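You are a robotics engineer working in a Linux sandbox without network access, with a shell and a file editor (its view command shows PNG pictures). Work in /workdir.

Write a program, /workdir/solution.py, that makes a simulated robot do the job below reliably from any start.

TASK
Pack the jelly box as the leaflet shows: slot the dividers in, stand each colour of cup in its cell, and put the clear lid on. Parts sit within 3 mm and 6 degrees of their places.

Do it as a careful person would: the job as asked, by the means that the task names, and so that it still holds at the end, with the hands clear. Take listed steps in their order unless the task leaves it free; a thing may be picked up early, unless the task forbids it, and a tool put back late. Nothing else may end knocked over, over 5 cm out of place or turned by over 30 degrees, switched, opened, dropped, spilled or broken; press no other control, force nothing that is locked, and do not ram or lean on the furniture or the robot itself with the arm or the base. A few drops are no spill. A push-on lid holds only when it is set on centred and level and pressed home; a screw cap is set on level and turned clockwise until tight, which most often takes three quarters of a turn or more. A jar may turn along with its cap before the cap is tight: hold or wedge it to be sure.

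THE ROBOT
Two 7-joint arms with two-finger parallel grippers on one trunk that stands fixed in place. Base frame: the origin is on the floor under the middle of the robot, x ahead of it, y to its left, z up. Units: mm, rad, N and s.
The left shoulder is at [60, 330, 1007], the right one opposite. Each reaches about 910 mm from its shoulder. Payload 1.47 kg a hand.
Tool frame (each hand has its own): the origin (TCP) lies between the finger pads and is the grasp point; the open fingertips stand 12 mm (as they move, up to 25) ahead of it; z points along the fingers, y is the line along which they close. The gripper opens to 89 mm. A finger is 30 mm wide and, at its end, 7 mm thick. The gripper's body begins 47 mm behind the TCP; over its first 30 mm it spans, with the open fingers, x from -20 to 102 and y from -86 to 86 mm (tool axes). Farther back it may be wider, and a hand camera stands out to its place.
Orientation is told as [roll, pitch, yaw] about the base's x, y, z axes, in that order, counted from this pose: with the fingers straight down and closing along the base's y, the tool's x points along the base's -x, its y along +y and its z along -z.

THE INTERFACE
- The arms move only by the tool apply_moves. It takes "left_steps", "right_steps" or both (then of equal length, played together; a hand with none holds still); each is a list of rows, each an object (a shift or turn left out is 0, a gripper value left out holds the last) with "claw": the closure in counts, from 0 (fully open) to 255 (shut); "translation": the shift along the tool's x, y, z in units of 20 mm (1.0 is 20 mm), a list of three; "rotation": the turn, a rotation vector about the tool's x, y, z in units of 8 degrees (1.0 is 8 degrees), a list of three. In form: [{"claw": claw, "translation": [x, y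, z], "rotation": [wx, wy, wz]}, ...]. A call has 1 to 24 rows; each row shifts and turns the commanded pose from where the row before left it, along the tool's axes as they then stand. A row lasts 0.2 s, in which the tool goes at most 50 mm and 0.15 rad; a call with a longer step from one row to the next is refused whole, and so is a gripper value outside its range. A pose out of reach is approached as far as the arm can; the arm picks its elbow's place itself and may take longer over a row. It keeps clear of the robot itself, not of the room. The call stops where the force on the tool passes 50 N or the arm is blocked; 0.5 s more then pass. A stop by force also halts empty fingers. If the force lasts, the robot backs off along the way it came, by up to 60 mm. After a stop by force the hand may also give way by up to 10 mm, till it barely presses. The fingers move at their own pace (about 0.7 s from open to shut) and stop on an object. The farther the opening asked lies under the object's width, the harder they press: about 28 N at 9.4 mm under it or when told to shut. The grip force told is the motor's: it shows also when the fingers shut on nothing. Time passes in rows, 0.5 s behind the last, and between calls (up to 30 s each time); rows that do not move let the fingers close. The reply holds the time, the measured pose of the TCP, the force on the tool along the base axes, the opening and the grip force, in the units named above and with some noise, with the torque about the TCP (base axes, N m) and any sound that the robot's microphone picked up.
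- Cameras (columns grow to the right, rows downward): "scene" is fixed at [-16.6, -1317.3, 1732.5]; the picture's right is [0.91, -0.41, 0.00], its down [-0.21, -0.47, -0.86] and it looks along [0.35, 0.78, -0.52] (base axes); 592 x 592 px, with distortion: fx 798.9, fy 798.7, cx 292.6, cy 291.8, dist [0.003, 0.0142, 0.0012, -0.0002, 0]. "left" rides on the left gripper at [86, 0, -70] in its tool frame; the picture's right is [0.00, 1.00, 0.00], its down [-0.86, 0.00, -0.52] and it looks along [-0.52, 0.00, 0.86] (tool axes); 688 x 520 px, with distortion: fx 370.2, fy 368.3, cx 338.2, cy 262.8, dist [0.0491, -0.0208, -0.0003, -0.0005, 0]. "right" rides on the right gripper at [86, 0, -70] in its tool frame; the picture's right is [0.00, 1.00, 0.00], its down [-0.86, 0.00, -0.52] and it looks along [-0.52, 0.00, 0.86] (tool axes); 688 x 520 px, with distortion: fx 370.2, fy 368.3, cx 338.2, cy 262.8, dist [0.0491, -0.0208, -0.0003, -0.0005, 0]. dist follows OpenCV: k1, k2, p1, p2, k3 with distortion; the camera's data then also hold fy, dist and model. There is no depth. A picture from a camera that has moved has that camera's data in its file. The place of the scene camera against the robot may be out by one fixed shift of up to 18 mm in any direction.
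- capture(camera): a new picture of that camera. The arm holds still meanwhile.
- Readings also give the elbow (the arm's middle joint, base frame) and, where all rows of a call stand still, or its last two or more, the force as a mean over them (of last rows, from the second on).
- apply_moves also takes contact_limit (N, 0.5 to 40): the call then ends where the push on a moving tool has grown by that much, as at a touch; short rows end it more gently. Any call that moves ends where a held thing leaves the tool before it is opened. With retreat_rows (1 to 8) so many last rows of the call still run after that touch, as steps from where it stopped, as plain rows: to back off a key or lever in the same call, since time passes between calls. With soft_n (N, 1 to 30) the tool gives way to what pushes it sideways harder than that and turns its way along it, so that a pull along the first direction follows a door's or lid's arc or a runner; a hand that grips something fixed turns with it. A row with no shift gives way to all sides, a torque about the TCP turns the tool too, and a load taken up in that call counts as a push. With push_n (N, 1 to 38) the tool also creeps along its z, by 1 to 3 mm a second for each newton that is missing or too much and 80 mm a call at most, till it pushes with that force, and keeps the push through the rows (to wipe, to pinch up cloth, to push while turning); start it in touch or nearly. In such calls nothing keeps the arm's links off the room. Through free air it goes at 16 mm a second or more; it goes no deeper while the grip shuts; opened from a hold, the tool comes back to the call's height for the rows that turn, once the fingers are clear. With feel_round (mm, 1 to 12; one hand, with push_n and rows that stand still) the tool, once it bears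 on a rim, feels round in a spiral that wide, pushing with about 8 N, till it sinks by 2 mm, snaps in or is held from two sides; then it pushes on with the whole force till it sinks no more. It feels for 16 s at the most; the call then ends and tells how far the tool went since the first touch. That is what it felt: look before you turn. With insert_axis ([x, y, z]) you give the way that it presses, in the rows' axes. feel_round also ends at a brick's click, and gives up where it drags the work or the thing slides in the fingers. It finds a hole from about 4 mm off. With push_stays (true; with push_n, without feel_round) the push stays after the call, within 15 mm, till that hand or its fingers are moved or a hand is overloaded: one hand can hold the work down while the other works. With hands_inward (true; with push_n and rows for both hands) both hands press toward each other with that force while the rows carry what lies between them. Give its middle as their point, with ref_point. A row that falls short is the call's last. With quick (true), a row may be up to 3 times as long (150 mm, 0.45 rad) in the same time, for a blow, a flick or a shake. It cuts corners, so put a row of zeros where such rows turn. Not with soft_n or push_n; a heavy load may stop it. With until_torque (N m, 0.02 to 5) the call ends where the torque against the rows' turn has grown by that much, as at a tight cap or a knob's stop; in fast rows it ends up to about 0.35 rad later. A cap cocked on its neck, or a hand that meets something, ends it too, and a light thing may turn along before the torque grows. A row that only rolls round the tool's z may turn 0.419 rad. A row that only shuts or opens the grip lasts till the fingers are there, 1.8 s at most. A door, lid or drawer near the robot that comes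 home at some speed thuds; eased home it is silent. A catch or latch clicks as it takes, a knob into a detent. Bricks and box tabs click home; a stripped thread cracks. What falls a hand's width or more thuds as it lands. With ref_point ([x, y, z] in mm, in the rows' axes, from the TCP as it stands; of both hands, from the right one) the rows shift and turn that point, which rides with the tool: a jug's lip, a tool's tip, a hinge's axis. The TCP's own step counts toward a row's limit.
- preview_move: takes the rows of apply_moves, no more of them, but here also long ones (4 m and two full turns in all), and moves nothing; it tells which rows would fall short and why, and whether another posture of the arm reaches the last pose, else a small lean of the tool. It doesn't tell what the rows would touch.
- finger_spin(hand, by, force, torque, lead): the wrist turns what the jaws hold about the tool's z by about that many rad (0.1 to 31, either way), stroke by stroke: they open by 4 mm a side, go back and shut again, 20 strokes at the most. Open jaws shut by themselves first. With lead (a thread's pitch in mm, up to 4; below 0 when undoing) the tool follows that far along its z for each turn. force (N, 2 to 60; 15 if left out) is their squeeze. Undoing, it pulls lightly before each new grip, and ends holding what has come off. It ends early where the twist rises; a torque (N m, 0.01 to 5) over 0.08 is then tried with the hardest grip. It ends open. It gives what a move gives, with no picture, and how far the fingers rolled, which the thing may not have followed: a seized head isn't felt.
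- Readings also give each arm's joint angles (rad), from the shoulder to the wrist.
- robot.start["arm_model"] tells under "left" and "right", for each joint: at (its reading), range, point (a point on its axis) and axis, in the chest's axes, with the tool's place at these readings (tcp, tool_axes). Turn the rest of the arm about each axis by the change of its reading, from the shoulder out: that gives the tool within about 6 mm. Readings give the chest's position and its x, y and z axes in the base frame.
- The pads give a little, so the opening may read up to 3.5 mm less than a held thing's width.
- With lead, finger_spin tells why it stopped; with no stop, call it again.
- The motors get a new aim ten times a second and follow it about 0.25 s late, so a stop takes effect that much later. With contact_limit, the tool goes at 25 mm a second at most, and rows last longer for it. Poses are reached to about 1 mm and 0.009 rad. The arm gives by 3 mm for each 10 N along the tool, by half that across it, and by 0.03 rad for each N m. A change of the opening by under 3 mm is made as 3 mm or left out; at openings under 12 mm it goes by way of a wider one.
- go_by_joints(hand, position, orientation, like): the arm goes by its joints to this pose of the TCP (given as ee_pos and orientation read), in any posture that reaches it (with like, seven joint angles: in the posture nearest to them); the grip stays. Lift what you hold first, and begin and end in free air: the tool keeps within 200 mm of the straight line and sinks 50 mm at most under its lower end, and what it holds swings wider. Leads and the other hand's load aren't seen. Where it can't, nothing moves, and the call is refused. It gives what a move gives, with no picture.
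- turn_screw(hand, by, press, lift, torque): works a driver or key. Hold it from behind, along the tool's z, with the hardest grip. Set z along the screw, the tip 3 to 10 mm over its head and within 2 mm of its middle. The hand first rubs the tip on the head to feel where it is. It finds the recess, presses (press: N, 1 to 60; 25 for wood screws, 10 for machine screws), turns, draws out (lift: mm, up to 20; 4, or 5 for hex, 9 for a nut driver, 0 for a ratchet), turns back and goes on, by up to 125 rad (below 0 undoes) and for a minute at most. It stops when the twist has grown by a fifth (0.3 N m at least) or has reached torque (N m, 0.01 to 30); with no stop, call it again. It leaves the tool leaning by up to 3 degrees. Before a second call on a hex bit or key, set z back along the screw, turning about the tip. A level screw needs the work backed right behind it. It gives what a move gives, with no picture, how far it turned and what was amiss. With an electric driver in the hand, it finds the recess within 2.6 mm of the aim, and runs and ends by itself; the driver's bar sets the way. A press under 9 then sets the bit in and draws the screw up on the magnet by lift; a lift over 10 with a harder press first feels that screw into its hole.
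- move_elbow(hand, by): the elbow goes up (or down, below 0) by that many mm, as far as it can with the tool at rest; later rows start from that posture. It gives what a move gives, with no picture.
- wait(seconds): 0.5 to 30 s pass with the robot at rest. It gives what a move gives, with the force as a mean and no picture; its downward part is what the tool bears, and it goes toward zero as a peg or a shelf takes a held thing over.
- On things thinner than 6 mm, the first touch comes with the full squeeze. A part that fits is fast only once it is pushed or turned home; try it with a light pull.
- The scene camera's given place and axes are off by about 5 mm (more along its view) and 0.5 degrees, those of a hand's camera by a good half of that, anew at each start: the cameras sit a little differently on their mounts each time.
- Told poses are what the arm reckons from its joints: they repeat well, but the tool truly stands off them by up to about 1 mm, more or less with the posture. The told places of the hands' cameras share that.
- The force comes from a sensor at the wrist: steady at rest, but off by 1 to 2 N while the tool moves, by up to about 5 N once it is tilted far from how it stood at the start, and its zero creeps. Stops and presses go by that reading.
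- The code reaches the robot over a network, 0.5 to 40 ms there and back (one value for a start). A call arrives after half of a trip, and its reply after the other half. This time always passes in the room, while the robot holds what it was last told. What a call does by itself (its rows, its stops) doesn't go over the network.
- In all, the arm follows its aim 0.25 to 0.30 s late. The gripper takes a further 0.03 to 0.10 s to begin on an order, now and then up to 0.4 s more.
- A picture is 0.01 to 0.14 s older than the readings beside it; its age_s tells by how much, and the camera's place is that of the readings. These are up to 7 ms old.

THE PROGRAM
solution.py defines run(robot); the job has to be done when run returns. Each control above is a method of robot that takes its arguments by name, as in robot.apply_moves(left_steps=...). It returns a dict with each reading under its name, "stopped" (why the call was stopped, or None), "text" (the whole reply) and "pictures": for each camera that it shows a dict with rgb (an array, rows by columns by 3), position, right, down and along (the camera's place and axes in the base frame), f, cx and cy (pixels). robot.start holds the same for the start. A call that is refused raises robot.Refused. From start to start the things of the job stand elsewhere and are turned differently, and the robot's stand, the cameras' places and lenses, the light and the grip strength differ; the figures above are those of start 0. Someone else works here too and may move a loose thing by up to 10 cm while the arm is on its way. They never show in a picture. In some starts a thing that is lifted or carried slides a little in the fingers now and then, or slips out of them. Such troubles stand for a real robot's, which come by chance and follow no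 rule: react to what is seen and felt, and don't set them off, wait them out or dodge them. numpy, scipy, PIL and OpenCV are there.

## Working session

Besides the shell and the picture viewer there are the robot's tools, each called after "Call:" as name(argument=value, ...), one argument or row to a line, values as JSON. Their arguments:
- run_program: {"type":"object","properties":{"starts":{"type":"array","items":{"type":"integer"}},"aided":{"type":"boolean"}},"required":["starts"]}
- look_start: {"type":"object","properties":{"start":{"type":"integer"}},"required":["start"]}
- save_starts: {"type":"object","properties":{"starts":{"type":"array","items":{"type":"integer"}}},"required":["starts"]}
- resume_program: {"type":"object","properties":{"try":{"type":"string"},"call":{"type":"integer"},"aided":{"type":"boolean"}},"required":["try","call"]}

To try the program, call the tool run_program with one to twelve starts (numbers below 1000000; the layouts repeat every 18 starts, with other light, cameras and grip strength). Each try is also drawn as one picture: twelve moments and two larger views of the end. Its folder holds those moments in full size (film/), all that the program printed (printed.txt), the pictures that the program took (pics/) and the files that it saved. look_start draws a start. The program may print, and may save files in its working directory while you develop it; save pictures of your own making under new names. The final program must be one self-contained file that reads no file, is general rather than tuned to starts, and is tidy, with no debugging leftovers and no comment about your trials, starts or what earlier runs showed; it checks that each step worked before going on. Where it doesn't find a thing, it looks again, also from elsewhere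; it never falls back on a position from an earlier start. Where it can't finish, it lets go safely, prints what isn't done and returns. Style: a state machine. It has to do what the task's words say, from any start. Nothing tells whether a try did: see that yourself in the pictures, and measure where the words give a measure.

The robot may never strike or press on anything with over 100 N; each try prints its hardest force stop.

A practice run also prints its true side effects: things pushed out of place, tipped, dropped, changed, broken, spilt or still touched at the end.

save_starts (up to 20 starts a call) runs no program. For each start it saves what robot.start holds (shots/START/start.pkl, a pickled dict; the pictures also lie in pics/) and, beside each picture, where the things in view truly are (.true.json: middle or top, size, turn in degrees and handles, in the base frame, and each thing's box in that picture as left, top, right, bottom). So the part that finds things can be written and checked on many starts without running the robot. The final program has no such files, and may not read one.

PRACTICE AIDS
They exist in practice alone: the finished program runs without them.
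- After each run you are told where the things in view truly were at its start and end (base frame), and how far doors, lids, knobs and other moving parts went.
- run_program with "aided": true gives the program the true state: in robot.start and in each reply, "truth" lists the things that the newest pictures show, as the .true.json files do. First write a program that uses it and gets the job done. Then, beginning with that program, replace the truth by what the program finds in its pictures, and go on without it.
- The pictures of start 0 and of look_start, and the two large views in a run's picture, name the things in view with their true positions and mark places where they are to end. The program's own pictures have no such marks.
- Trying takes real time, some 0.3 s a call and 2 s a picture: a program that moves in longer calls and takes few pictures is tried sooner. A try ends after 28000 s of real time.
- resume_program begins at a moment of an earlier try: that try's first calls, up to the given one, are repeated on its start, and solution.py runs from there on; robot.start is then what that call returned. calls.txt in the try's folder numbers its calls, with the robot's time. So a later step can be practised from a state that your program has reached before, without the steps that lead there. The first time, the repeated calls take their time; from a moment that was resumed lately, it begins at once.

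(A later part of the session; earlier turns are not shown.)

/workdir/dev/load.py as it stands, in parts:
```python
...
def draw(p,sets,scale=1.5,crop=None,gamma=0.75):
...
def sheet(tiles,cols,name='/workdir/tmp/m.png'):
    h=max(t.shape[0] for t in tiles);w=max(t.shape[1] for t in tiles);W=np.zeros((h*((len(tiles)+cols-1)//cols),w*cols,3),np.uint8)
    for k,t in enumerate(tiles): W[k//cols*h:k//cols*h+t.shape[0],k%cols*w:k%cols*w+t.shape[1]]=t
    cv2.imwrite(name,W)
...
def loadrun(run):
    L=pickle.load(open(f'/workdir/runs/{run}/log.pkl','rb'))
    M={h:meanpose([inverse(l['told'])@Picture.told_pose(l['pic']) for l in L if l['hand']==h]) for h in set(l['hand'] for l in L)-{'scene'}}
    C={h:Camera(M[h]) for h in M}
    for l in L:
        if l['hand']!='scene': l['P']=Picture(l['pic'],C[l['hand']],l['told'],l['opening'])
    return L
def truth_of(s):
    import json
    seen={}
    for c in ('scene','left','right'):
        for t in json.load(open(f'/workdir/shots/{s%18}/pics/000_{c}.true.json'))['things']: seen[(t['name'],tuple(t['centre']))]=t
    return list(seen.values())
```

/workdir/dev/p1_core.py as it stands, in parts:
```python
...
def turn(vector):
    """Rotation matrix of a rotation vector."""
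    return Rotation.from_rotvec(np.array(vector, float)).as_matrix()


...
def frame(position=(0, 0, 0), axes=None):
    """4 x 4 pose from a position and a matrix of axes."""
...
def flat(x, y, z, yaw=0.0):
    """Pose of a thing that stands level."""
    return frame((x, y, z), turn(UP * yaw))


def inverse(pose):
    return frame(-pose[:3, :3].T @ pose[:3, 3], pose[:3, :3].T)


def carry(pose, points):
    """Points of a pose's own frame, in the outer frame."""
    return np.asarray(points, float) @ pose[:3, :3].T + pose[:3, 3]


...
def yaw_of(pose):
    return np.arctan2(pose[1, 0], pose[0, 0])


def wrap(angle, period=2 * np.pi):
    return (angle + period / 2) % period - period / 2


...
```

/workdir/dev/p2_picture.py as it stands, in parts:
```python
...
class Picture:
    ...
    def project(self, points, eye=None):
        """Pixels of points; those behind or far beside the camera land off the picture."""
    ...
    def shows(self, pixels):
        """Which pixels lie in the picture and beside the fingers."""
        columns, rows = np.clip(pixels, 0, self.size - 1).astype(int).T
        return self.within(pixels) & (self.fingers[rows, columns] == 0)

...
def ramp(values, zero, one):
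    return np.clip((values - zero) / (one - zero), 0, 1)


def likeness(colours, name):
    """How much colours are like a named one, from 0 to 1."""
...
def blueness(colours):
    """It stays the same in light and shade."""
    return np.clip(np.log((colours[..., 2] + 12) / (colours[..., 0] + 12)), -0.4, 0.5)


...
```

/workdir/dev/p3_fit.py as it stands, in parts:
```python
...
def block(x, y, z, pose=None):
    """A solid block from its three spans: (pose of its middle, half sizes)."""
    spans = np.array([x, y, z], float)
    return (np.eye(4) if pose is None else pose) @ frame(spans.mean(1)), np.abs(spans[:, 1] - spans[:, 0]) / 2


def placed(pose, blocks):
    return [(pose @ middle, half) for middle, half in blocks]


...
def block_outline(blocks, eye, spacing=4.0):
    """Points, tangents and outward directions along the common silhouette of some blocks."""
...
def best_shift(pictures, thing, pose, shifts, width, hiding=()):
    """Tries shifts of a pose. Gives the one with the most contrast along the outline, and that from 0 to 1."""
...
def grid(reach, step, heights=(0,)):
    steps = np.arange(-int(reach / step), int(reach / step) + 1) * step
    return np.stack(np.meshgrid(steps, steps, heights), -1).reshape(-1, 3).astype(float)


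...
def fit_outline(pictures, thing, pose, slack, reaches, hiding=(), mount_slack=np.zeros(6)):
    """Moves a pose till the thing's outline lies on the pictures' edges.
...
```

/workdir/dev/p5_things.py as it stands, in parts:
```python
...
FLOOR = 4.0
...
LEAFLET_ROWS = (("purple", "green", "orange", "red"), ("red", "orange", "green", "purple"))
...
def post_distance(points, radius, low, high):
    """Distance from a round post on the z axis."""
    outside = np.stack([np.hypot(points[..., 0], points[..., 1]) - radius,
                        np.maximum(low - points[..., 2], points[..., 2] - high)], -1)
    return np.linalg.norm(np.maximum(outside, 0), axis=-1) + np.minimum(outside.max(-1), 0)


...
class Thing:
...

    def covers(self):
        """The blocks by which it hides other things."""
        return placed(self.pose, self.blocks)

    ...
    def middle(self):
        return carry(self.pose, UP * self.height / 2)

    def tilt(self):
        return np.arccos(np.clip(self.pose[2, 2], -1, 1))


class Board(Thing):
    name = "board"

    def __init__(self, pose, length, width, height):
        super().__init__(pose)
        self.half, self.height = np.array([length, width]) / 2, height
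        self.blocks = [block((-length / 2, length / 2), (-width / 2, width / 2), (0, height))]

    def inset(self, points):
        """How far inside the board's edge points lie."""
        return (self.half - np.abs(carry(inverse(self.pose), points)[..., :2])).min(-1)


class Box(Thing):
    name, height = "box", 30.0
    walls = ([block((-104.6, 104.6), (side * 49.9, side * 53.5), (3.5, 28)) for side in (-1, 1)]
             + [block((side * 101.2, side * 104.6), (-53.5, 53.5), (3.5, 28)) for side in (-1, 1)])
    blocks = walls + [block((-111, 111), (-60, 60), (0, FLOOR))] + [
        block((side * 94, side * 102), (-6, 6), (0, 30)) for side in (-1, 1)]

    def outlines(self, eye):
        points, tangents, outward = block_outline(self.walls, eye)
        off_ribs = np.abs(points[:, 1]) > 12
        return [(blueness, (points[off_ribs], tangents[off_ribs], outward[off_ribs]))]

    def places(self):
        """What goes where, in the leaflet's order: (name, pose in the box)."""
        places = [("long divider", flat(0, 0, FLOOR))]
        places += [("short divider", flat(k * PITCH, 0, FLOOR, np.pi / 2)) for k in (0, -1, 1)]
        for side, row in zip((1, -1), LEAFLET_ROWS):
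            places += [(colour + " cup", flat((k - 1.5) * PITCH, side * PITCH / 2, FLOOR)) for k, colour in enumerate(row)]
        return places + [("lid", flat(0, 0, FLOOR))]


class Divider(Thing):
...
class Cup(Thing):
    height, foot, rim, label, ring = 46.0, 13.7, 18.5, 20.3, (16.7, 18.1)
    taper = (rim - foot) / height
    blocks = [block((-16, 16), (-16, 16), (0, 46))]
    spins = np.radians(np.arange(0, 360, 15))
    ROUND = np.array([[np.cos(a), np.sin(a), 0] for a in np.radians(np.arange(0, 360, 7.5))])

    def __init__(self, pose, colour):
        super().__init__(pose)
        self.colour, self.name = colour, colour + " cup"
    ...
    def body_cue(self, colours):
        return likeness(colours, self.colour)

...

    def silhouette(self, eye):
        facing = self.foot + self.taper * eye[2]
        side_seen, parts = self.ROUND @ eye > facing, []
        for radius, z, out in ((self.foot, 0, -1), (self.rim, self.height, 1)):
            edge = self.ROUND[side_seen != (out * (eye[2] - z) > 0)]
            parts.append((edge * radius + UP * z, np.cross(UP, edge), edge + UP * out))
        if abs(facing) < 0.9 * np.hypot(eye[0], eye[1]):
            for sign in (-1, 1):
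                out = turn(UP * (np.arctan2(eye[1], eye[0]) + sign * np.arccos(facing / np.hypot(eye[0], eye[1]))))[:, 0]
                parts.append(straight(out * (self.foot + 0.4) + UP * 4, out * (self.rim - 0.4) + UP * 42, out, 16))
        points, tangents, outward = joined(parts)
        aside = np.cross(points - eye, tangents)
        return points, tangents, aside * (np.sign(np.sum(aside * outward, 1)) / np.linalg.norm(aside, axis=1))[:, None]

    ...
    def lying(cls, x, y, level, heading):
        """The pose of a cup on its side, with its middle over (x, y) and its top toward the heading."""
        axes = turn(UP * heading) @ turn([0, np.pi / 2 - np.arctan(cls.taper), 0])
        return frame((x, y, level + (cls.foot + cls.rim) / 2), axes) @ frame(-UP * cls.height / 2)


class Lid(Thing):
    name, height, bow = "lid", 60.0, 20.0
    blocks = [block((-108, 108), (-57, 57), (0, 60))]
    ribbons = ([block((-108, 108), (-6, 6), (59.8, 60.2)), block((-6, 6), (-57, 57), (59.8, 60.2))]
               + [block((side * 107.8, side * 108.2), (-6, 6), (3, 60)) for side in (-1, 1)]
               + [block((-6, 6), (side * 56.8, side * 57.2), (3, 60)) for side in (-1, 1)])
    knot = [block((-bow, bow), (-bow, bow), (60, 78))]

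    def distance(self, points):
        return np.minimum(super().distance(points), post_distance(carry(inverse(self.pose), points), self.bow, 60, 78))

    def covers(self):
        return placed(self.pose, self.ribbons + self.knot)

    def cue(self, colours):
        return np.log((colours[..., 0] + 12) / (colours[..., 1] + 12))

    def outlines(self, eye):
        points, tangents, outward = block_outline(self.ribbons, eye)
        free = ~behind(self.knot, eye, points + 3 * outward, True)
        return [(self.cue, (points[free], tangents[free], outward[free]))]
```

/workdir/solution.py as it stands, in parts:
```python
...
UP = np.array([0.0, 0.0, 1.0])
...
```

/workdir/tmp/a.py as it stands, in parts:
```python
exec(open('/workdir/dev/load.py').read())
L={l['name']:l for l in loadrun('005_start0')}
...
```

```bash
cd /workdir && python3 - <<'E'
s=open('dev/p5_things.py').read()
s=s.replace("height, foot, rim, label, ring = 46.0, 13.7, 18.5, 20.3, (16.7, 18.1)","height, foot, rim, label, ring = 46.0, 13.7, 18.5, 20.3, (16.7, 18.1)")
a=s.index('class Lid(Thing)'); b=s.index('    def covers(self):\n        return placed(self.pose, self.ribbons')
s=s[:a]+'''class Lid(Thing):
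    name, height, bow = "lid", 55.0, 20.0
    blocks = [block((-108, 108), (-57, 57), (0, 55))]
    ribbons = ([block((-108.5, 108.5), (-5.6, 5.6), (55, 55.4)), block((-5.6, 5.6), (-57.3, 57.3), (55, 55.4))]
               + [block((side * 108.1, side * 108.5), (-5.6, 5.6), (3, 55)) for side in (-1, 1)]
               + [block((-5.6, 5.6), (side * 56.9, side * 57.3), (3, 55)) for side in (-1, 1)])
    knot = [block((-bow, bow), (-bow, bow), (55, 78))]

    def distance(self, points):
        return np.minimum(super().distance(points), post_distance(carry(inverse(self.pose), points), self.bow, 55, 78))

'''+s[b:]
s=s.replace('name, height = "box", 30.0','name, height = "box", 28.0')
open('dev/p5_things.py','w').write(s)
E
cat > dev/p6_find.py <<'E'


# ---------------------------------------------------------------- finding the things in a set of pictures

WORK_AREA = np.array([[200.0, -700.0], [1000.0, 700.0]])


class TopView:
    """Pictures laid over each other on one level: what lies on that level comes out sharp."""

    def __init__(self, pictures, level, area=WORK_AREA, step=3.0):
        self.corner, self.step = area[0], step
        xs, ys = [np.arange(low, high, step) for low, high in area.T]
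        self.points = np.stack(np.meshgrid(xs, ys, [level], indexing="ij"), -1)[:, :, 0]
        self.layers = []
        for picture in pictures:
            pixels = picture.project(self.points.reshape(-1, 3))
            shown = picture.shows(pixels)
            self.layers.append((shown, picture.colours(pixels[shown])))

    def mean(self, measure):
        total, count = np.zeros((2, self.points[..., 0].size), np.float32)
        for shown, colours in self.layers:
            total[shown] += measure(colours)
            count[shown] += 1
        return (total / np.maximum(count, 1)).reshape(self.points.shape[:2])

    def like(self, name):
        return self.mean(lambda colours: likeness(colours, name))

    def match(self, image, strokes):
        """x, y and yaw at which a pattern fits best. strokes: (weight, points in the pattern's frame)."""
        half = int(max(np.linalg.norm(points, axis=1).max() for _, points in strokes) / self.step) + 1
        best = (-np.inf,)
        for yaw in np.radians(np.arange(0, 180, 3)):
            kernel = np.zeros((2 * half + 1, 2 * half + 1), np.float32)
            for weight, points in strokes:
                cells = np.round(carry(flat(0, 0, 0, yaw), points)[:, :2] / self.step).astype(int) + half
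                np.add.at(kernel, tuple(cells.T), weight / len(points))
            score = cv2.filter2D(image, -1, kernel, borderType=cv2.BORDER_CONSTANT)
            best = max(best, (score.max(), *self.points.reshape(-1, 3)[score.argmax(), :2], yaw))
        return best[1:]

    def rectangle(self, mask):
        """x, y, yaw, length and width of the smallest rectangle round a mask."""
        middle, (length, width), degrees = cv2.minAreaRect(self.points[mask][:, :2].astype(np.float32))
        if length < width:
            length, width, degrees = width, length, degrees + 90
        return (*middle, np.radians(degrees), length, width)


def loop(x, y):
    """Points round a rectangle with these half sizes."""
    corners = np.array([[x, y, 0], [-x, y, 0], [-x, -y, 0], [x, -y, 0], [x, y, 0]], float)
    return np.vstack([np.linspace(a, b, int(np.linalg.norm(a - b) / 2) + 1) for a, b in zip(corners, corners[1:])])


def find_box(pictures, level, hiding=()):
    view = TopView(pictures, level + 20)
    x, y, yaw = view.match(view.like("blue"), [(1, loop(103, 52)), (-1, loop(123, 72)), (-1, loop(83, 32))])
    box = Box(flat(x, y, level, yaw))
    fit = fit_outline(pictures, box, box.pose, (10, 10, 0, 0, 0, 4), (14, 8, 5), hiding)
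    return Box(fit.pose), fit.share


def find_board(pictures, level, table, box):
    view = TopView(pictures, level)
    brown = np.maximum(view.like("brown") > 0.5, box.distance(view.points) < 20)
    labels, _ = ndimage.label(ndimage.binary_opening(brown, iterations=4))
    x, y, yaw, length, width = view.rectangle(labels == np.bincount(labels[labels > 0]).argmax())
    return Board(flat(x, y, table, yaw), length, width, level - table)


def find_lid(pictures, level):
    view = TopView(pictures, level + Lid.height)
    x, y, yaw = view.match(view.like("red"), [(1, loop(104, 2)), (-1, loop(104, 18)),
                                              (0.6, loop(2, 53)), (-0.6, loop(18, 53))])
    lid = Lid(flat(x, y, level, yaw))
    fit = fit_outline(pictures, lid, lid.pose, (6, 6, 4, 2, 2, 3), (8, 5, 3))
    return [Lid(fit.pose)] if fit.share > 0.35 else []


def find_dividers(pictures, board):
    """Dividers that stand on edge: thin white lines of the right length."""
    foot, corners = board.top() + 5, carry(board.pose, CORNERS * np.r_[board.half + 100, 0])[:, :2]
    view = TopView(pictures, foot + Divider.height, np.array([corners.min(0), corners.max(0)]), 1.5)
    lines = cv2.morphologyEx(view.mean(whiteness), cv2.MORPH_TOPHAT, np.ones((7, 7))) > 0.17
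    labels, _ = ndimage.label(ndimage.binary_closing(lines, iterations=2) | lines, np.ones((3, 3)))
    dividers = []
    for label in np.flatnonzero(np.bincount(labels.ravel()) > 60)[1:]:
        x, y, yaw, length, width = view.rectangle(labels == label)
        for name, full in Divider.LENGTHS.items():
            if abs(length - full) < 14 and width < 12:
                divider = Divider(flat(x, y, foot, yaw), name)
                fit = fit_outline(pictures, divider, divider.pose, (4, 2, 2, 0, 0, 2), (4, 3))
                if fit.share > 0.6:
                    dividers.append(Divider(fit.pose, name))
    return dividers


def find_cups(pictures, board, box):
    """The two likeliest cups of each colour, standing or lying."""
    views = [TopView(pictures, board.top() + height) for height in (12, 46)]
    near = board.inset(views[0].points) > -150
    cups = []
    for colour in LEAFLET_ROWS[0]:
        patches = ndimage.gaussian_filter(np.maximum(*[view.like(colour) for view in views]), 3) * near
        peaks = (patches == ndimage.maximum_filter(patches, 9)) & (patches > 0.15)
        spots = views[0].points[peaks][np.argsort(-patches[peaks])[:6]]
        found = sorted((cup_at(pictures, colour, spot, board, box) for spot in spots), key=lambda pair: -pair[1])
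        print(colour,[(c.middle().round().tolist(),round(np.degrees(c.tilt())),round(float(s),2)) for c,s in found],patches[peaks].round(2)) if VERBOSE else 0  # DEV
        kept = []
        for cup, score in found:
            if score > 0.35 and all(np.linalg.norm(cup.middle() - other.middle()) > 25 for other in kept):
                kept.append(cup)
        cups += kept[:2]
    return cups


def cup_at(pictures, colour, spot, board, box):
    """The pose of a cup that explains a patch of its colour best, and how well."""
    x, y, _ = spot
    pictures = [picture for picture in pictures if picture.shows(picture.project(spot[None]))[0]]
    support = board.top() if board.inset(spot) > 0 else board.pose[2, 3]
    levels = (board.top() + FLOOR, board.top() + 34) if box.holds(spot) else (support,)
    poses = [flat(x, y, levels[0]), frame((x, y, levels[0] + Cup.height), turn([np.pi, 0, 0]))]
    poses += [Cup.lying(x, y, level, heading) for level in levels for heading in np.radians(np.arange(0, 360, 22.5))]
    cup, best = Cup(poses[0], colour), (-np.inf, None)
    for pose in poses:
        pose, score = best_shift(pictures, cup, pose, grid(15, 3.0), 2.5)
        score *= ramp(Cup(pose, colour).filling(pictures), 0.1, 0.4)
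        if score > best[0]:
            best = (score, pose)
    return Cup(best[1], colour), best[0]
E
python3 - <<'E'
s=open('/workdir/dev/p5_things.py').read()
s=s.replace('''    def inset(self, points):''','''    def top(self):
        return self.pose[2, 3] + self.height

    def inset(self, points):''')
s=s.replace('''    def places(self):''','''    def holds(self, point):
        return np.all(np.abs(carry(inverse(self.pose), point)[:2]) < (104, 53))

    def places(self):''')
s=s.replace('''    def silhouette(self, eye):''','''    def filling(self, pictures):
        """How much of its colour the pictures show inside it."""
        points = carry(self.pose, np.vstack([self.ROUND[::4] * 8 + UP * z for z in (10, 25, 40)]))
        shares = []
        for picture in pictures:
            pixels = picture.project(points)
            shares.append(self.body_cue(picture.colours(pixels[picture.shows(pixels)])))
        return np.concatenate(shares + [np.zeros(1)]).mean()

    def silhouette(self, eye):''')
open('/workdir/dev/p5_things.py','w').write(s)
E
echo "VERBOSE=True" >> dev/load.py
cat > tmp/b.py <<'E'
exec(open('/workdir/dev/load.py').read())
import time,sys
def cmp(th,tr):
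    n=th.name.replace(' cup',' jelly cup'); c=[t for t in tr if n in t['name'] and ('holder' not in t['name'])]
    m=th.middle(); t=min(c,key=lambda t:np.linalg.norm(m[:2]-t['centre'][:2]))
    return f"{th.name[:3]}{(m-t['centre']).round().astype(int)}"+(f"t{np.degrees(th.tilt())-t['tilt']:.0f}" if 'cup' in n else f"y{wrap(np.degrees(yaw_of(th.pose))-t['yaw'],180):.1f}")
for s in map(int,sys.argv[1:]):
    L=loadrun(f'006_start{s}'); tr=truth_of(s); S=[l['P'] for l in L if l['name']=='survey']; t0=time.time()
    box,sh=find_box(S,769); print(s,cmp(box,tr),round(sh,2))
    for h in ('right','left'):
        P=[l['P'] for l in L if l['hand']==h and l['name']!='survey']
        f=fit_outline(P,box,box.pose,[10,10,0,0,0,3],(16,12,8,4,3),mount_slack=[4,4,4,1,1,1])
        pts=carry(f.pose,loop(135,85)); b=np.median(np.vstack([p.colours(p.project(pts)[p.shows(p.project(pts))]) for p in P]),0); P[0].camera.gains=(BOARD_TINT/b*b[1]).astype(np.float32)
    box=Box(f.pose); t1=time.time()
    board=find_board(S,769,760,box); t=[t for t in tr if 'board' in t['name']][0]; print('  board',board.pose[:2,3]-t['centre'][:2],board.half*2)
    A=find_lid(S,769)+find_dividers(S,board); t2=time.time(); A+=find_cups(S,board,box)
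    print('  ',len(A),' '.join(cmp(a,tr) for a in A),round(t1-t0),round(t2-t1),round(time.time()-t2))
E
python3 tmp/b.py 7 2
```

```text
7 box[-2 -2 -1]y0.0 0.79
  board [-32.514  -1.258] [752.485 359.791]
purple [([521.0, 299.0, 792.0], 0, 0.91), ([791.0, 152.0, 776.0], 84, 0.86)] [0.62 0.92]
green [([536.0, 137.0, 792.0], 0, 0.99), ([710.0, 314.0, 792.0], 0, 0.94), ([839.0, -238.0, 776.0], 84, 0.03), ([809.0, -244.0, 783.0], 0, 0.01), ([824.0, -151.0, 783.0], 0, 0.01), ([821.0, 59.0, 783.0], 0, 0.0)] [0.79 0.9  0.32 0.32 0.33 0.27 0.16 0.27 0.19]
orange [([425.0, 143.0, 785.0], 84, 0.7), ([713.0, 242.0, 792.0], 0, 0.7), ([803.0, 263.0, 783.0], 0, 0.08), ([830.0, 80.0, 783.0], 0, 0.0), ([836.0, -262.0, 783.0], 0, 0.0)] [0.75 0.52 0.48 0.15 0.18]
red [([491.0, -49.0, 792.0], 0, 1.0), ([524.0, 35.0, 792.0], 0, 0.98), ([782.0, 227.0, 776.0], 84, 0.52), ([782.0, 302.0, 776.0], 84, 0.4), ([698.0, -313.0, 792.0], 0, 0.28), ([704.0, -238.0, 785.0], 84, 0.24)] [0.84 0.81 0.94 0.68 0.82 0.74 0.27 0.25 0.28 0.29 0.2  0.35 0.18 0.18 0.2  0.16 0.17 0.21]
   12 lid[  0   0 -11]y-0.0 sho[-36 -59   0]y0.1 sho[ 0 -1  1]y0.1 sho[ 0 -1  0]y0.2 pur[0 0 0]t0 pur[-1  1 -1]t0 gre[0 1 0]t0 gre[ 2 -1  0]t0 ora[-2 -1  8]t0 ora[2 0 0]t0 red[0 1 0]t0 red[0 1 0]t0 2 3 12
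2 box[ 3 -1 -1]y0.0 0.5
  board [-0.865 26.518] [808.292 292.33 ]
purple [([680.0, 479.0, 792.0], 0, 0.76), ([464.0, 380.0, 783.0], 0, 0.7)] [0.73 0.75]
green [([473.0, 305.0, 792.0], 0, 0.96), ([527.0, 494.0, 792.0], 0, 0.94), ([845.0, -49.0, 776.0], 84, 0.03), ([821.0, 263.0, 783.0], 0, 0.0), ([809.0, -46.0, 783.0], 0, 0.0), ([824.0, 41.0, 783.0], 0, 0.0)] [0.88 0.92 0.32 0.31 0.33 0.31 0.21 0.15 0.15 0.22]
orange [([428.0, 194.0, 776.0], 84, 0.81), ([671.0, 551.0, 792.0], 0, 0.39), ([842.0, 467.0, 776.0], 84, 0.15), ([806.0, 461.0, 783.0], 0, 0.05), ([842.0, -49.0, 776.0], 84, 0.0), ([827.0, 275.0, 783.0], 0, 0.0)] [0.59 0.41 0.47 0.2  0.18 0.17 0.27]
red [([422.0, 476.0, 776.0], 84, 0.92), ([728.0, 362.0, 792.0], 0, 0.89), ([785.0, 503.0, 776.0], 84, 0.54), ([785.0, 428.0, 776.0], 84, 0.5), ([701.0, -100.0, 792.0], 0, 0.23), ([704.0, -7.0, 785.0], 84, 0.19)] [0.94 0.94 0.66 0.8  0.84 0.74 0.29 0.25 0.32 0.36 0.3  0.2  0.19 0.28 0.15 0.19 0.16 0.24]
   13 lid[  0  -1 -13]y-0.5 lon[-1 -1  1]y-0.1 sho[-1 -1  1]y-0.2 sho[0 0 0]y-0.2 sho[-1 -1  1]y-0.1 pur[1 2 0]t0 pur[ 3  4 -9]t0 gre[2 2 0]t0 gre[3 1 0]t0 ora[ 2 -1 -1]t0 ora[-1 -2  9]t0 red[ 3  2 -1]t0 red[1 2 0]t0 1 2 12
```

```bash
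cd /workdir && python3 - <<'E'
s=open('dev/p5_things.py').read()
a=s.index('class Board(Thing)'); b=s.index('    def top(self)')
s=s[:a]+'''class Board(Thing):
    name, height, half = "board", 9.0, np.array([375.0, 145.0])
    blocks = [block((-375, 375), (-145, 145), (0, 9))]

    def outlines(self, eye):
        return [(lambda colours: -blueness(colours), block_outline(self.blocks, eye, 12.0))]

'''+s[b:]
open('dev/p5_things.py','w').write(s)
s=open('dev/p6_find.py').read()
a=s.index('def find_board'); b=s.index('def find_lid')
s=s[:a]+'''def find_board(pictures, level):
    view = TopView(pictures, level)
    x, y, yaw = view.match(view.like("brown"), [(1, loop(*Board.half - 12)), (-1, loop(*Board.half + 12))])
    board = Board(flat(x, y, level - Board.height, yaw))
    return Board(fit_outline(pictures, board, board.pose, (10, 10, 0, 0, 0, 2), (12, 8, 4)).pose)


'''+s[b:]
open('dev/p6_find.py','w').write(s)
E
sed -i 's/find_board(S,769,760,box)/find_board(S,769)/' tmp/b.py
cat > tmp/a.py <<'E'
exec(open('/workdir/dev/load.py').read())
T=[]
for s in (7,14,12):
    L=loadrun(f'006_start{s}'); tr=truth_of(s); S=[l['P'] for l in L if l['name']=='survey']
    box,sh=find_box(S,769)
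    for h in ('right','left'):
        P=[l['P'] for l in L if l['hand']==h and l['name']!='survey']
        f=fit_outline(P,box,box.pose,[10,10,0,0,0,3],(16,12,8,4,3),mount_slack=[4,4,4,1,1,1])
    c=np.array([t for t in tr if 'holder' in t['name']][0]['centre'][:2])
    v=TopView(S,804,np.array([c-[80,140],c+[80,140]]),1.5); w=v.mean(whiteness); th=cv2.morphologyEx(w,cv2.MORPH_TOPHAT,np.ones((7,7)))
    T+=[cv2.cvtColor(cv2.resize(np.clip(x,0,255).astype(np.uint8),None,fx=3,fy=3,interpolation=0),cv2.COLOR_GRAY2BGR) for x in ((w-4)*150,th*500)]
sheet(T,2)
E
python3 tmp/a.py
```

```text
(no output)
```

View /workdir/tmp/m.png

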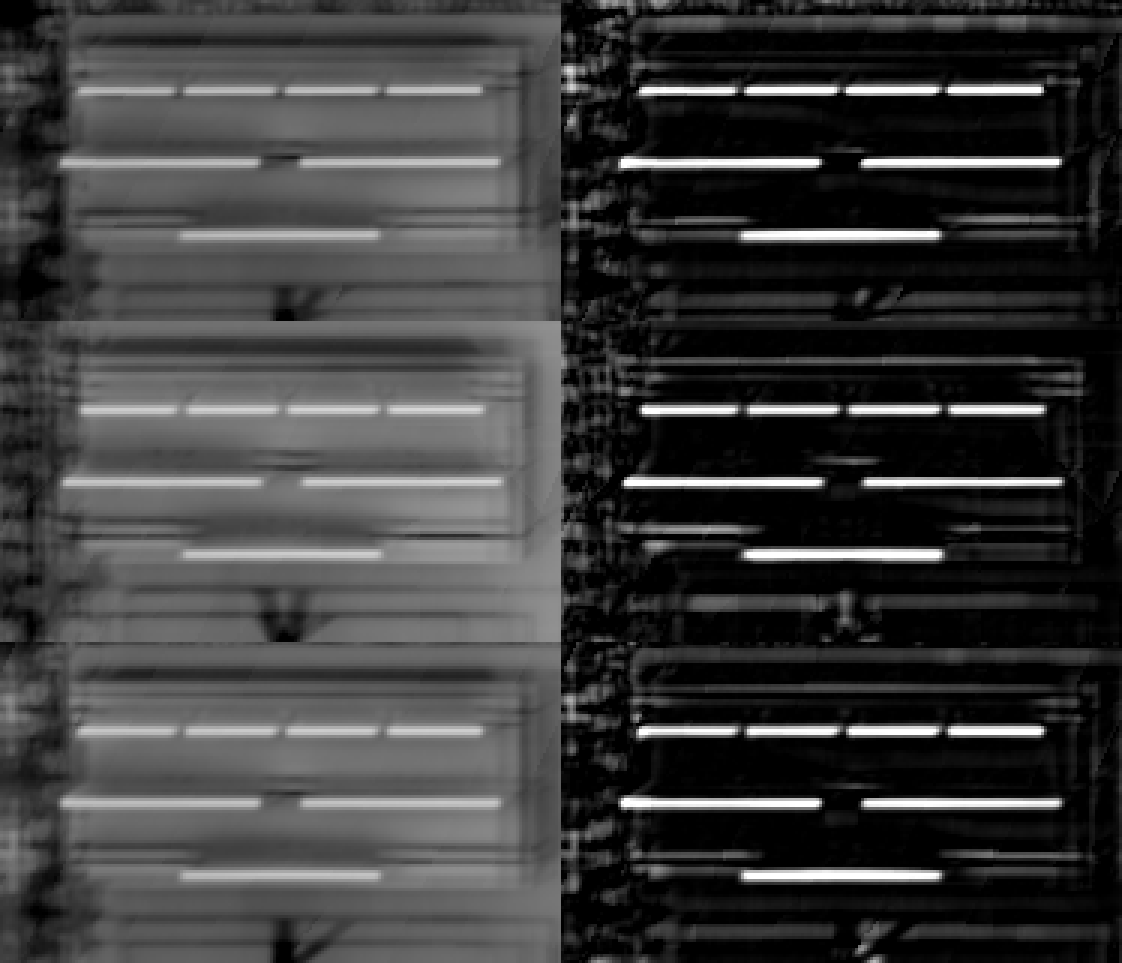

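```bash
cd /workdir && python3 - <<'E'
s=open('dev/p6_find.py').read()
a=s.index('    def match(self'); b=s.index('def loop(')
s=s[:a]+'''    def matches(self, image, strokes):
        """Where a pattern fits, best first: (score, x, y, yaw). strokes: (weight, points in the pattern's frame)."""
        half = int(max(np.linalg.norm(points, axis=1).max() for _, points in strokes) / self.step) + 1
        best, yaws = np.full(image.shape, -np.inf), np.zeros(image.shape)
        for yaw in np.linspace(0, np.pi, min(2 * half, 150), endpoint=False):
            kernel = np.zeros((2 * half + 1, 2 * half + 1), np.float32)
            for weight, points in strokes:
                cells = np.round(carry(flat(0, 0, 0, yaw), points)[:, :2] / self.step).astype(int) + half
                np.add.at(kernel, tuple(cells.T), weight / len(points))
            score = cv2.filter2D(image.astype(np.float32), -1, kernel, borderType=cv2.BORDER_CONSTANT)
            yaws[score > best] = yaw
            best = np.maximum(best, score)
        peaks = best == ndimage.maximum_filter(best, int(30 / self.step))
        found = np.c_[best[peaks], self.points[peaks][:, :2], yaws[peaks]]
        return found[np.argsort(-found[:, 0])]


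def dashes(*spans):
    """Points along stretches of the x axis, and their mirror images."""
    xs = np.concatenate([np.arange(low, high + 0.1) for low, high in spans])
    return np.outer(np.r_[xs, -xs], [1, 0, 0])


'''+s[b:]
s=s.replace('x, y, yaw = view.match(view.like("blue"), [(1, loop(103, 52)), (-1, loop(123, 72)), (-1, loop(83, 32))])','_, x, y, yaw = view.matches(view.like("blue"), [(1, loop(103, 52)), (-1, loop(123, 72)), (-1, loop(83, 32))])[0]')
s=s.replace('x, y, yaw = view.match(view.like("brown"), [(1, loop(*Board.half - 12)), (-1, loop(*Board.half + 12))])','_, x, y, yaw = view.matches(view.like("brown"), [(1, loop(*Board.half - 12)), (-1, loop(*Board.half + 12))])[0]')
s=s.replace('''x, y, yaw = view.match(view.like("red"), [(1, loop(104, 2)), (-1, loop(104, 18)),
                                              (0.6, loop(2, 53)), (-0.6, loop(18, 53))])''','''_, x, y, yaw = view.matches(view.like("red"), [(1, loop(104, 2)), (-1, loop(104, 18)),
                                                   (0.6, loop(2, 53)), (-0.6, loop(18, 53))])[0]''')
a=s.index('def find_dividers'); b=s.index('def find_cups')
s=s[:a]+'''def find_dividers(pictures, board, box):
    """Dividers that stand on edge outside the box: thin white lines, the long one broken by its notches."""
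    foot, corners = board.top() + 5, carry(board.pose, CORNERS * np.r_[board.half + 100, 0])[:, :2]
    view = TopView(pictures, foot + Divider.height, np.array([corners.min(0), corners.max(0)]), 1.5)
    lines = ramp(cv2.morphologyEx(view.mean(whiteness), cv2.MORPH_TOPHAT, np.ones((7, 7))), 0.05, 0.3)
    lines[box.holds(view.points)] = 0
    patterns = {"long divider": [(1, dashes((5, 46), (55, 99))), (-0.5, dashes((0, 1), (50, 51))), (-0.4, dashes((104, 108)))],
                "short divider": [(1, dashes((0, 48))), (-0.6, dashes((53, 60)))]}
    dividers = []
    for name, strokes in patterns.items():
        flanks = [(-0.3, strokes[0][1] + [0, side, 0]) for side in (-6, 6)]
        for score, x, y, yaw in view.matches(lines, strokes + flanks)[:4]:
            print(name,round(score,2),end='; ') if VERBOSE else 0  # DEV
            divider = Divider(flat(x, y, foot, yaw), name)
            fit = fit_outline(pictures, divider, divider.pose, (4, 2, 2, 0, 0, 2), (4, 3))
            if score > 0.45 and fit.share > 0.6:
                dividers.append(Divider(fit.pose, name))
                lines[dividers[-1].distance(view.points) < 5] = 0
    return dividers


'''+s[b:]
s=s.replace("if score > 0.35 and all(","if score > (0.35 if cup.tilt() < 0.5 else 0.6) and all(")
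open('dev/p6_find.py','w').write(s)
s=open('dev/p5_things.py').read()
s=s.replace('''    def holds(self, point):
        return np.all(np.abs(carry(inverse(self.pose), point)[:2]) < (104, 53))''','''    def holds(self, points):
        return np.all(np.abs(carry(inverse(self.pose), points)[..., :2]) < (104, 53), axis=-1)''')
open('dev/p5_things.py','w').write(s)
E
sed -i 's/find_dividers(S,board)/find_dividers(S,board,box)/' tmp/b.py
sed -i 's/^        print(colour,.*# DEV/        print(colour[:3],[(round(np.degrees(c.tilt())),round(float(s),2)) for c,s in found[:3]],end=" ") if VERBOSE else 0  # DEV/' dev/p6_find.py
python3 tmp/b.py 7 3 12 14 16
```

```text
7 box[-2 -2 -1]y0.0 0.79
  board [ 0.256 -0.812] [750. 290.]
long divider 0.95; long divider 0.62; long divider 0.58; long divider 0.5; short divider 0.93; short divider 0.73; short divider 0.59; short divider 0.54; pur [(0, 0.91), (84, 0.86)] gre [(0, 0.99), (0, 0.94), (84, 0.03)] ora [(84, 0.87), (0, 0.7), (0, 0.08)] red [(0, 1.0), (0, 0.98), (84, 0.52)]    15 lid[  0   0 -11]y-0.0 lon[ 0 -1  0]y0.1 lon[  1 -53   0]y0.1 lon[36  8  0]y0.1 lon[ 0 52  0]y0.1 sho[ 1 -1  0]y0.2 sho[231 490  -1]y1.4 pur[0 0 0]t0 pur[-1  1 -1]t0 gre[0 1 0]t0 gre[ 2 -1  0]t0 ora[ 1 -1 -1]t0 ora[2 0 0]t0 red[0 1 0]t0 red[0 1 0]t0 2 6 12
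3 box[ 1  0 -1]y0.1 0.8
  board [0.253 0.411] [750. 290.]
long divider 0.92; long divider 0.62; long divider 0.6; long divider 0.56; short divider 0.97; short divider 0.88; short divider 0.83; short divider 0.76; pur [(0, 0.86), (0, 0.76)] gre [(0, 1.0), (84, 0.95), (0, 0.03)] ora [(0, 0.65), (0, 0.56), (180, 0.02)] red [(0, 1.0), (0, 0.95), (84, 0.44)]    14 lid[  0   0 -12]y-0.1 lon[0 0 0]y-0.1 lon[36  8  0]y-0.0 lon[  0 -53  -1]y-0.1 lon[ 0 53  0]y-0.1 sho[0 0 0]y0.0 pur[ 0 -1  0]t0 pur[2 2 0]t0 gre[1 1 0]t0 gre[ 1  1 -1]t0 ora[0 2 0]t0 ora[-1  1  0]t0 red[1 2 0]t0 red[1 1 0]t0 2 7 15
12 box[-5 -1 -1]y0.4 0.56
  board [-0.076 -1.02 ] [750. 290.]
long divider 0.95; long divider 0.56; long divider 0.54; long divider 0.44; short divider 1.0; short divider 0.68; short divider 0.66; short divider 0.65; pur [(0, 0.99), (0, 0.91)] gre [(0, 0.99), (0, 0.87), (0, 0.0)] ora [(0, 0.65), (0, 0.37), (0, 0.1)] red [(0, 1.0), (0, 0.95), (84, 0.56)]    14 lid[ -1   0 -12]y0.1 lon[ 0 -1  0]y0.0 lon[35 -9  1]y-0.1 lon[ 0 53  0]y0.0 sho[ 0 -1  0]y0.0 sho[230 490  -1]y2.5 pur[ 0 -1  0]t0 pur[ 1 -1  0]t0 gre[1 1 0]t0 gre[ 1 -1  0]t0 ora[1 1 0]t0 ora[1 1 0]t0 red[ 1 -1  0]t0 red[1 0 0]t0 2 6 11
14 box[ 0 -6 -1]y-0.2 0.34
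  board [ 0.88  -0.841] [750. 290.]
long divider 0.9; long divider 0.6; long divider 0.52; long divider 0.44; short divider 1.0; short divider 0.6; short divider 0.57; short divider 0.57; pur [(0, 0.21), (84, 0.2)] gre [(0, 0.86), (84, 0.8), (84, 0.01)] ora [(0, 0.52), (0, 0.42), (84, 0.34)] red [(0, 1.0), (0, 0.96), (84, 0.58)]    11 lid[ -2   1 -11]y0.5 lon[0 1 0]y0.1 lon[36 10  0]y0.0 lon[ 0 54  0]y0.0 sho[ 0  1 -1]y0.1 gre[1 2 0]t0 gre[ 0  1 -1]t0 ora[ 1 -1  0]t0 ora[-1  1  0]t0 red[1 0 0]t0 red[-1  2  0]t0 2 6 10
16 box[-2 -3 -1]y-0.3 0.77
  board [ 0.247 -0.549] [750. 290.]
long divider 0.81; long divider 0.59; long divider 0.57; long divider 0.5; short divider 0.98; short divider 0.71; short divider 0.67; short divider 0.63; pur [(0, 1.0), (84, 0.95)] gre [(0, 0.98), (84, 0.9), (0, 0.02)] ora [(0, 0.89), (0, 0.68), (0, 0.08)] red [(0, 1.0), (0, 1.0), (84, 0.52)]    14 lid[ -1  -1 -12]y-0.2 lon[ 0  0 -1]y-0.1 lon[36  9 -1]y-0.0 lon[36 -9 -1]y-0.0 lon[  0 -52  -2]y-0.2 sho[0 0 0]y0.4 pur[0 0 0]t0 pur[ 0 -1 -1]t0 gre[2 2 0]t0 gre[-1 -2 -1]t0 ora[-1 -1  0]t0 ora[0 0 0]t0 red[1 0 0]t0 red[1 0 0]t0 2 7 14
```

```bash
cd /workdir && python3 - <<'E'
s=open('dev/p6_find.py').read()
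a=s.index('    lines[box.holds(view.points)] = 0'); b=s.index('def find_cups')
s=s[:a]+'''    lines[box.holds(view.points) | (board.inset(view.points) < -40)] = 0
    patterns = {"long divider": [(1, dashes((5, 46), (55, 99))), (-0.5, dashes((0, 1), (50, 51))), (-0.4, dashes((104, 108)))],
                "short divider": [(1, dashes((0, 48))), (-0.6, dashes((53, 60)))]}
    dividers = []
    for name, strokes in patterns.items():
        flanks = [(-0.3, strokes[0][1] + [0, side, 0]) for side in (-6, 6)]
        for score, x, y, yaw in view.matches(lines, strokes + flanks)[:4]:
            divider = Divider(flat(x, y, foot, yaw), name)
            if score > 0.7 and all(other.distance(divider.middle()) > 8 for other in dividers):
                fit = fit_outline(pictures, divider, divider.pose, (4, 2, 2, 0, 0, 2), (4, 3))
                print(name[:3],round(score,2),round(fit.share,2),end='; ') if VERBOSE else 0  # DEV
                if fit.share > 0.6:
                    dividers.append(Divider(fit.pose, name))
    return dividers


'''+s[b:]
s=s.replace('foot, corners = board.top() + 5, carry(board.pose, CORNERS * np.r_[board.half + 100, 0])[:, :2]','foot, corners = board.top() + 5, carry(board.pose, CORNERS * np.r_[board.half + 50, 0])[:, :2]')
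open('dev/p6_find.py','w').write(s)
E
cat > tmp/a.py <<'E'
exec(open('/workdir/dev/load.py').read())
L=loadrun('006_start14'); tr=truth_of(14)
print([(t['name'][:3],t['centre'],t['tilt']) for t in tr if 'cup' in t['name'] or 'base' in t['name']])
S=[l['P'] for l in L if l['name']=='survey'][::2]
sheet([draw(p,[(np.array([t['centre'] for t in tr if 'purple' in t['name']]),(0,255,255))],.7,gamma=1) for p in S],4)
E
python3 tmp/a.py
```

```text
[('blu', [682.0, 110.0, 784.0], 0), ('red', [633.0, 240.0, 792.0], 0), ('ora', [579.0, 394.0, 792.0], 0), ('gre', [521.0, 277.0, 777.0], 84), ('pur', [726.0, 262.0, 792.0], 0), ('red', [610.0, 479.0, 792.0], 0), ('ora', [748.0, 369.0, 792.0], 0), ('gre', [649.0, 309.0, 792.0], 0), ('pur', [826.0, 423.0, 792.0], 0)]
```

View /workdir/tmp/m.png

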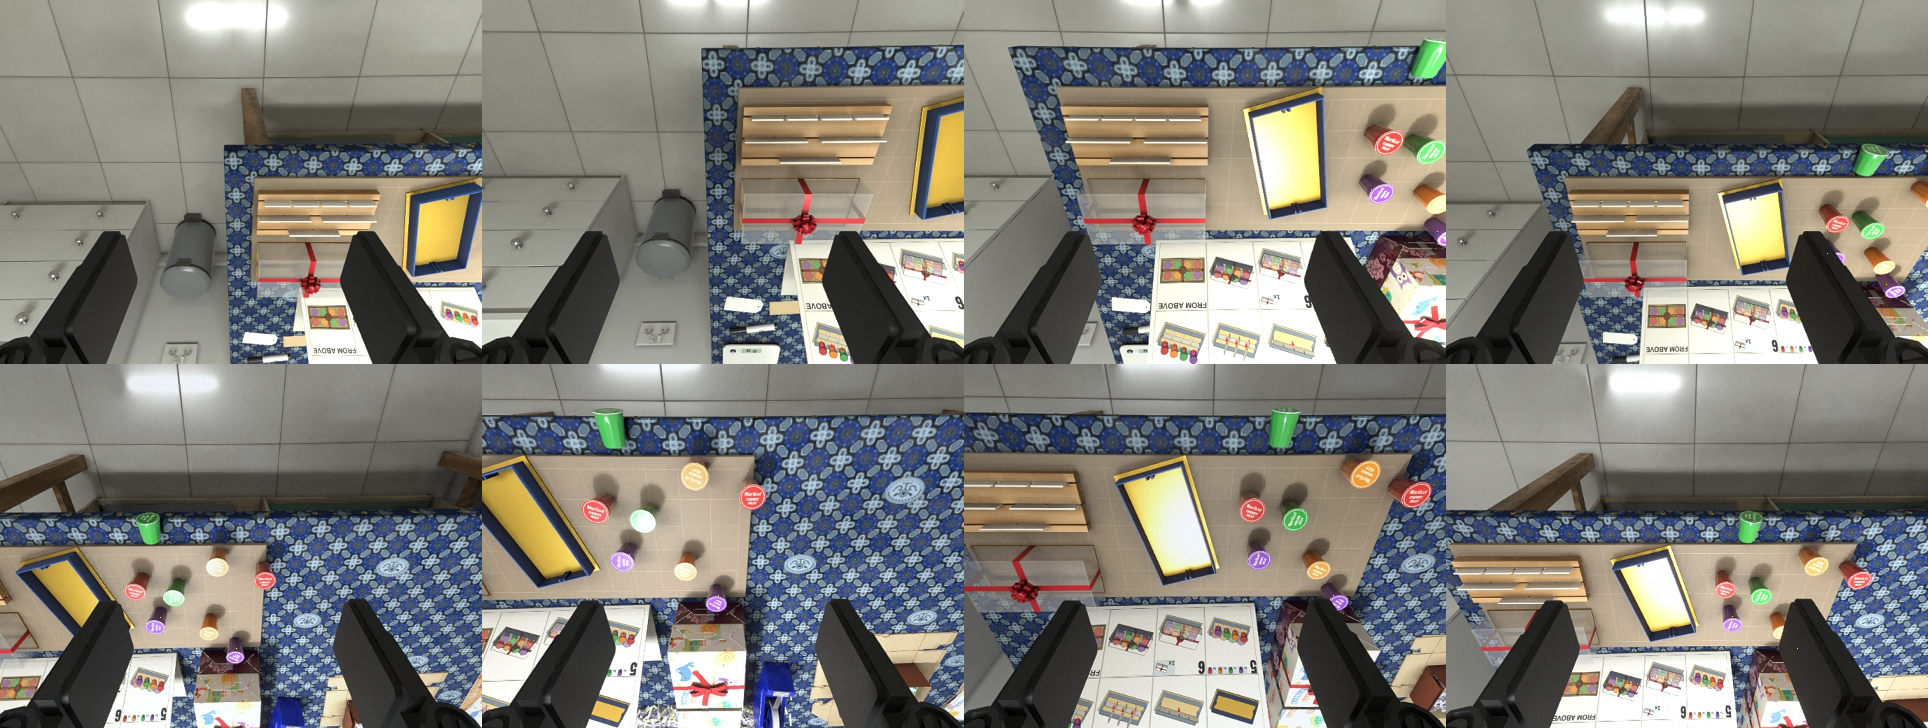

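```bash
cd /workdir && ls runs/006_start14 | head -20; tail -5 runs/006_start14/printed.txt | cut -c1-300; cat > tmp/a.py <<'E'
exec(open('/workdir/dev/load.py').read())
for s in (14,2,12):
  L=loadrun(f'006_start{s}'); tr=truth_of(s)
  print(s,[(t['centre'],t['yaw']) for t in tr if 'base' in t['name']])
  for i,l in enumerate(L):
    b=[t for t in l['truth'] or [] if 'base' in t['name']]
    if b: print(i,l['hand'][0],l['name'][0],b[0]['centre'][:2],b[0]['yaw'],end='; ') if i==0 or b[0]['centre']!=last else 0; last=b[0]['centre']
  print()
  for h in ('right','left'):
    P=[l['P'] for l in L if l['hand']==h and l['name']=='survey']; box,sh=find_box(P,769); print(h,box.pose[:2,3],np.degrees(yaw_of(box.pose)),sh)
    P=[l['P'] for l in L if l['hand']==h and l['name']!='survey']
    f=fit_outline(P,box,box.pose,[10,10,0,0,0,3],(16,12,8,4,3),mount_slack=[4,4,4,1,1,1]); print(f.pose[:2,3],f.hits/f.seen,f.state[6:9])
    pts=carry(f.pose,loop(135,85)); print(np.median(np.vstack([p.colours(p.project(pts)[p.shows(p.project(pts))]) for p in P]),0))
E
python3 tmp/a.py
```

```text
calls.txt
film
film.png
log.pkl
pics
printed.txt
solution.py
done
14 [([682.0, 110.0, 784.0], 16.0)]
0 r s [682.0, 110.0] 16.0; 
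right [677.283 111.867] 15.951766697815254 0.7810182896688087
[681.308 109.403] [0.95  0.964 0.95  0.978 0.922 0.938 0.899] [-2.088  0.268  5.066]
[161.877 148.278 124.236]
left [685.056 101.414] 15.848227688291153 0.5844027640671273
[682.196 109.502] [0.934 0.992 0.948 0.958 0.887 0.866 0.89 ] [ 1.347 -1.856  2.74 ]
[169.743 155.764 136.734]
2 [([608.0, 123.0, 784.0], 3.0)]
0 r s [608.0, 123.0] 3.0; 
right [612.506 123.526] 3.371020330728325 0.74
[607.584 122.732] [0.855 0.984 0.971 0.985 0.921 0.811 0.738] [ 1.834 -3.209 -2.51 ]
[180.833 156.08  126.086]
left [609.433 120.328] 2.8455661212577708 0.7189967487227125
[608.335 122.529] [0.682 0.901 0.945 0.872 0.887 0.789 0.81 ] [ 0.989 -3.075  0.7  ]
[159.511 132.208 105.786]
12 [([706.0, -11.0, 784.0], -89.0)]
0 r s [706.0, -11.0] -89.0; 
right [701.6  -11.41] 91.44821610387348 0.9458128078817734
[705.789 -11.055] [1.    0.993 1.    0.98  0.981 0.997 0.997] [ 0.503  0.657 -0.315]
[154.857 132.102 107.683]
left [696.073 -17.374] 91.31381824767564 0.890728476821192
[705.985 -11.024] [0.858 0.997 0.976 0.95  0.748 0.948 0.888] [3.877 4.041 6.778]
[161.873 141.22  116.254]
```

```bash
cd /workdir && cat > tmp/a.py <<'E'
exec(open('/workdir/dev/load.py').read())
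L=loadrun('006_start14'); S=[l['P'] for l in L if l['name']=='survey']
for h in ('right','left'):
    P=[l['P'] for l in L if l['hand']==h and l['name']!='survey']; box,sh=find_box(P,769)
    f=fit_outline(P,box,box.pose,[10,10,0,0,0,3],(16,12,8,4,3),mount_slack=[4,4,4,1,1,1]); print(sh,f.share)
    pts=carry(f.pose,loop(135,85)); b=np.median(np.vstack([p.colours(p.project(pts)[p.shows(p.project(pts))]) for p in P]),0); P[0].camera.gains=(BOARD_TINT/b*b[1]).astype(np.float32)
board=find_board(S,769)
for xy,col in (((726,262),'purple'),((826,423),'purple'),((748,369),'orange')):
    c=Cup(flat(*xy,769),col); print(c.filling(S),best_shift(S,c,c.pose,grid(15,3.),2.5)[1],best_shift(S,c,c.pose,grid(3,1.),2)[1],cup_at(S,col,np.r_[xy,781.],board,box)[1])
v=[TopView(S,769+h) for h in (12,46)]
im=np.maximum(*[x.like('purple') for x in v]); im2=np.maximum(*[x.like('orange') for x in v])
rgb=np.stack([v[1].mean(lambda c:c[:,k]) for k in (2,1,0)],-1)
sheet([cv2.resize(a[60:,150:].astype(np.uint8),None,fx=2,fy=2) for a in (rgb,np.dstack([im*255]*3),np.dstack([im2*255]*3))],3)
E
python3 tmp/a.py
```

```text
0.3418546365914787 0.9439061703212647
0.20134228187919462 0.2222222222222222
0.07244175762866621 0.28072319906343596 0.27341681260329026 0.0001816383220754331
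0.05674656051255408 0.4387031941037429 0.44112228531586495 0.0
0.7182340842641824 0.5906935149225695 0.5637039686071461 0.5732272462399003
```

View /workdir/tmp/m.png

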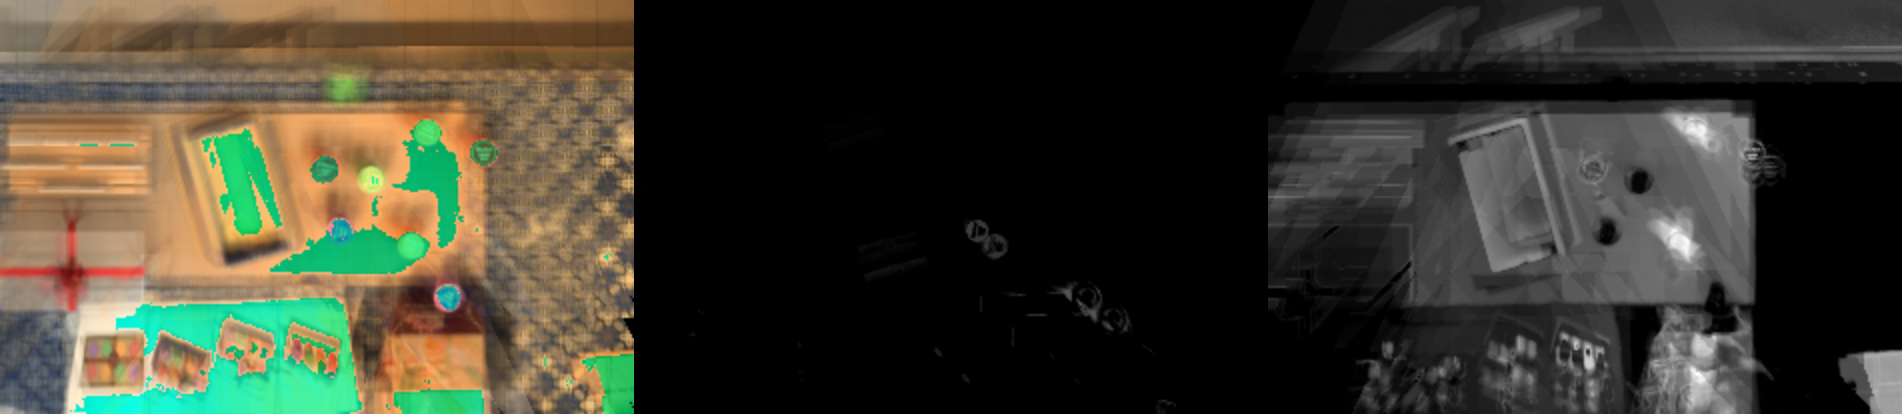

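```bash
cd /workdir && cat > tmp/a.py <<'E'
exec(open('/workdir/dev/load.py').read())
L=loadrun('006_start14'); h='left'
P=[l['P'] for l in L if l['hand']==h and l['name']!='survey']
box,sh=find_box(P,769); print(box.pose[:2,3],np.degrees(yaw_of(box.pose)))
T=[]
for p in P:
    b,sh=find_box([p],769); print(b.pose[:2,3],np.degrees(yaw_of(b.pose)),sh)
    T.append(draw(p,[(carry(b.pose,loop(103,52)+UP*28),(0,255,0))],.6,gamma=1))
T.append(cv2.cvtColor(cv2.resize((likeness(P[3].smooth,'blue')*255).astype(np.uint8),None,fx=.6,fy=.6),cv2.COLOR_GRAY2BGR))
sheet(T,4)
E
python3 tmp/a.py
```

```text
[789.065 609.416] 45.06921758834276
[786.364 606.342] 44.900389084914316 0.18518518518518517
[683.745 107.823] 15.832326192345523 0.7121212121212122
[685.873 106.448] 16.38325667563027 0.4830188679245283
[685.621 112.03 ] 16.216050500997206 0.47435897435897434
[679.017 111.144] 15.89927364093659 0.5155038759689923
[680.893 106.16 ] 15.736904124478665 0.3738019169329074
[682.048 108.004] 15.175413659265667 0.40404040404040403
```

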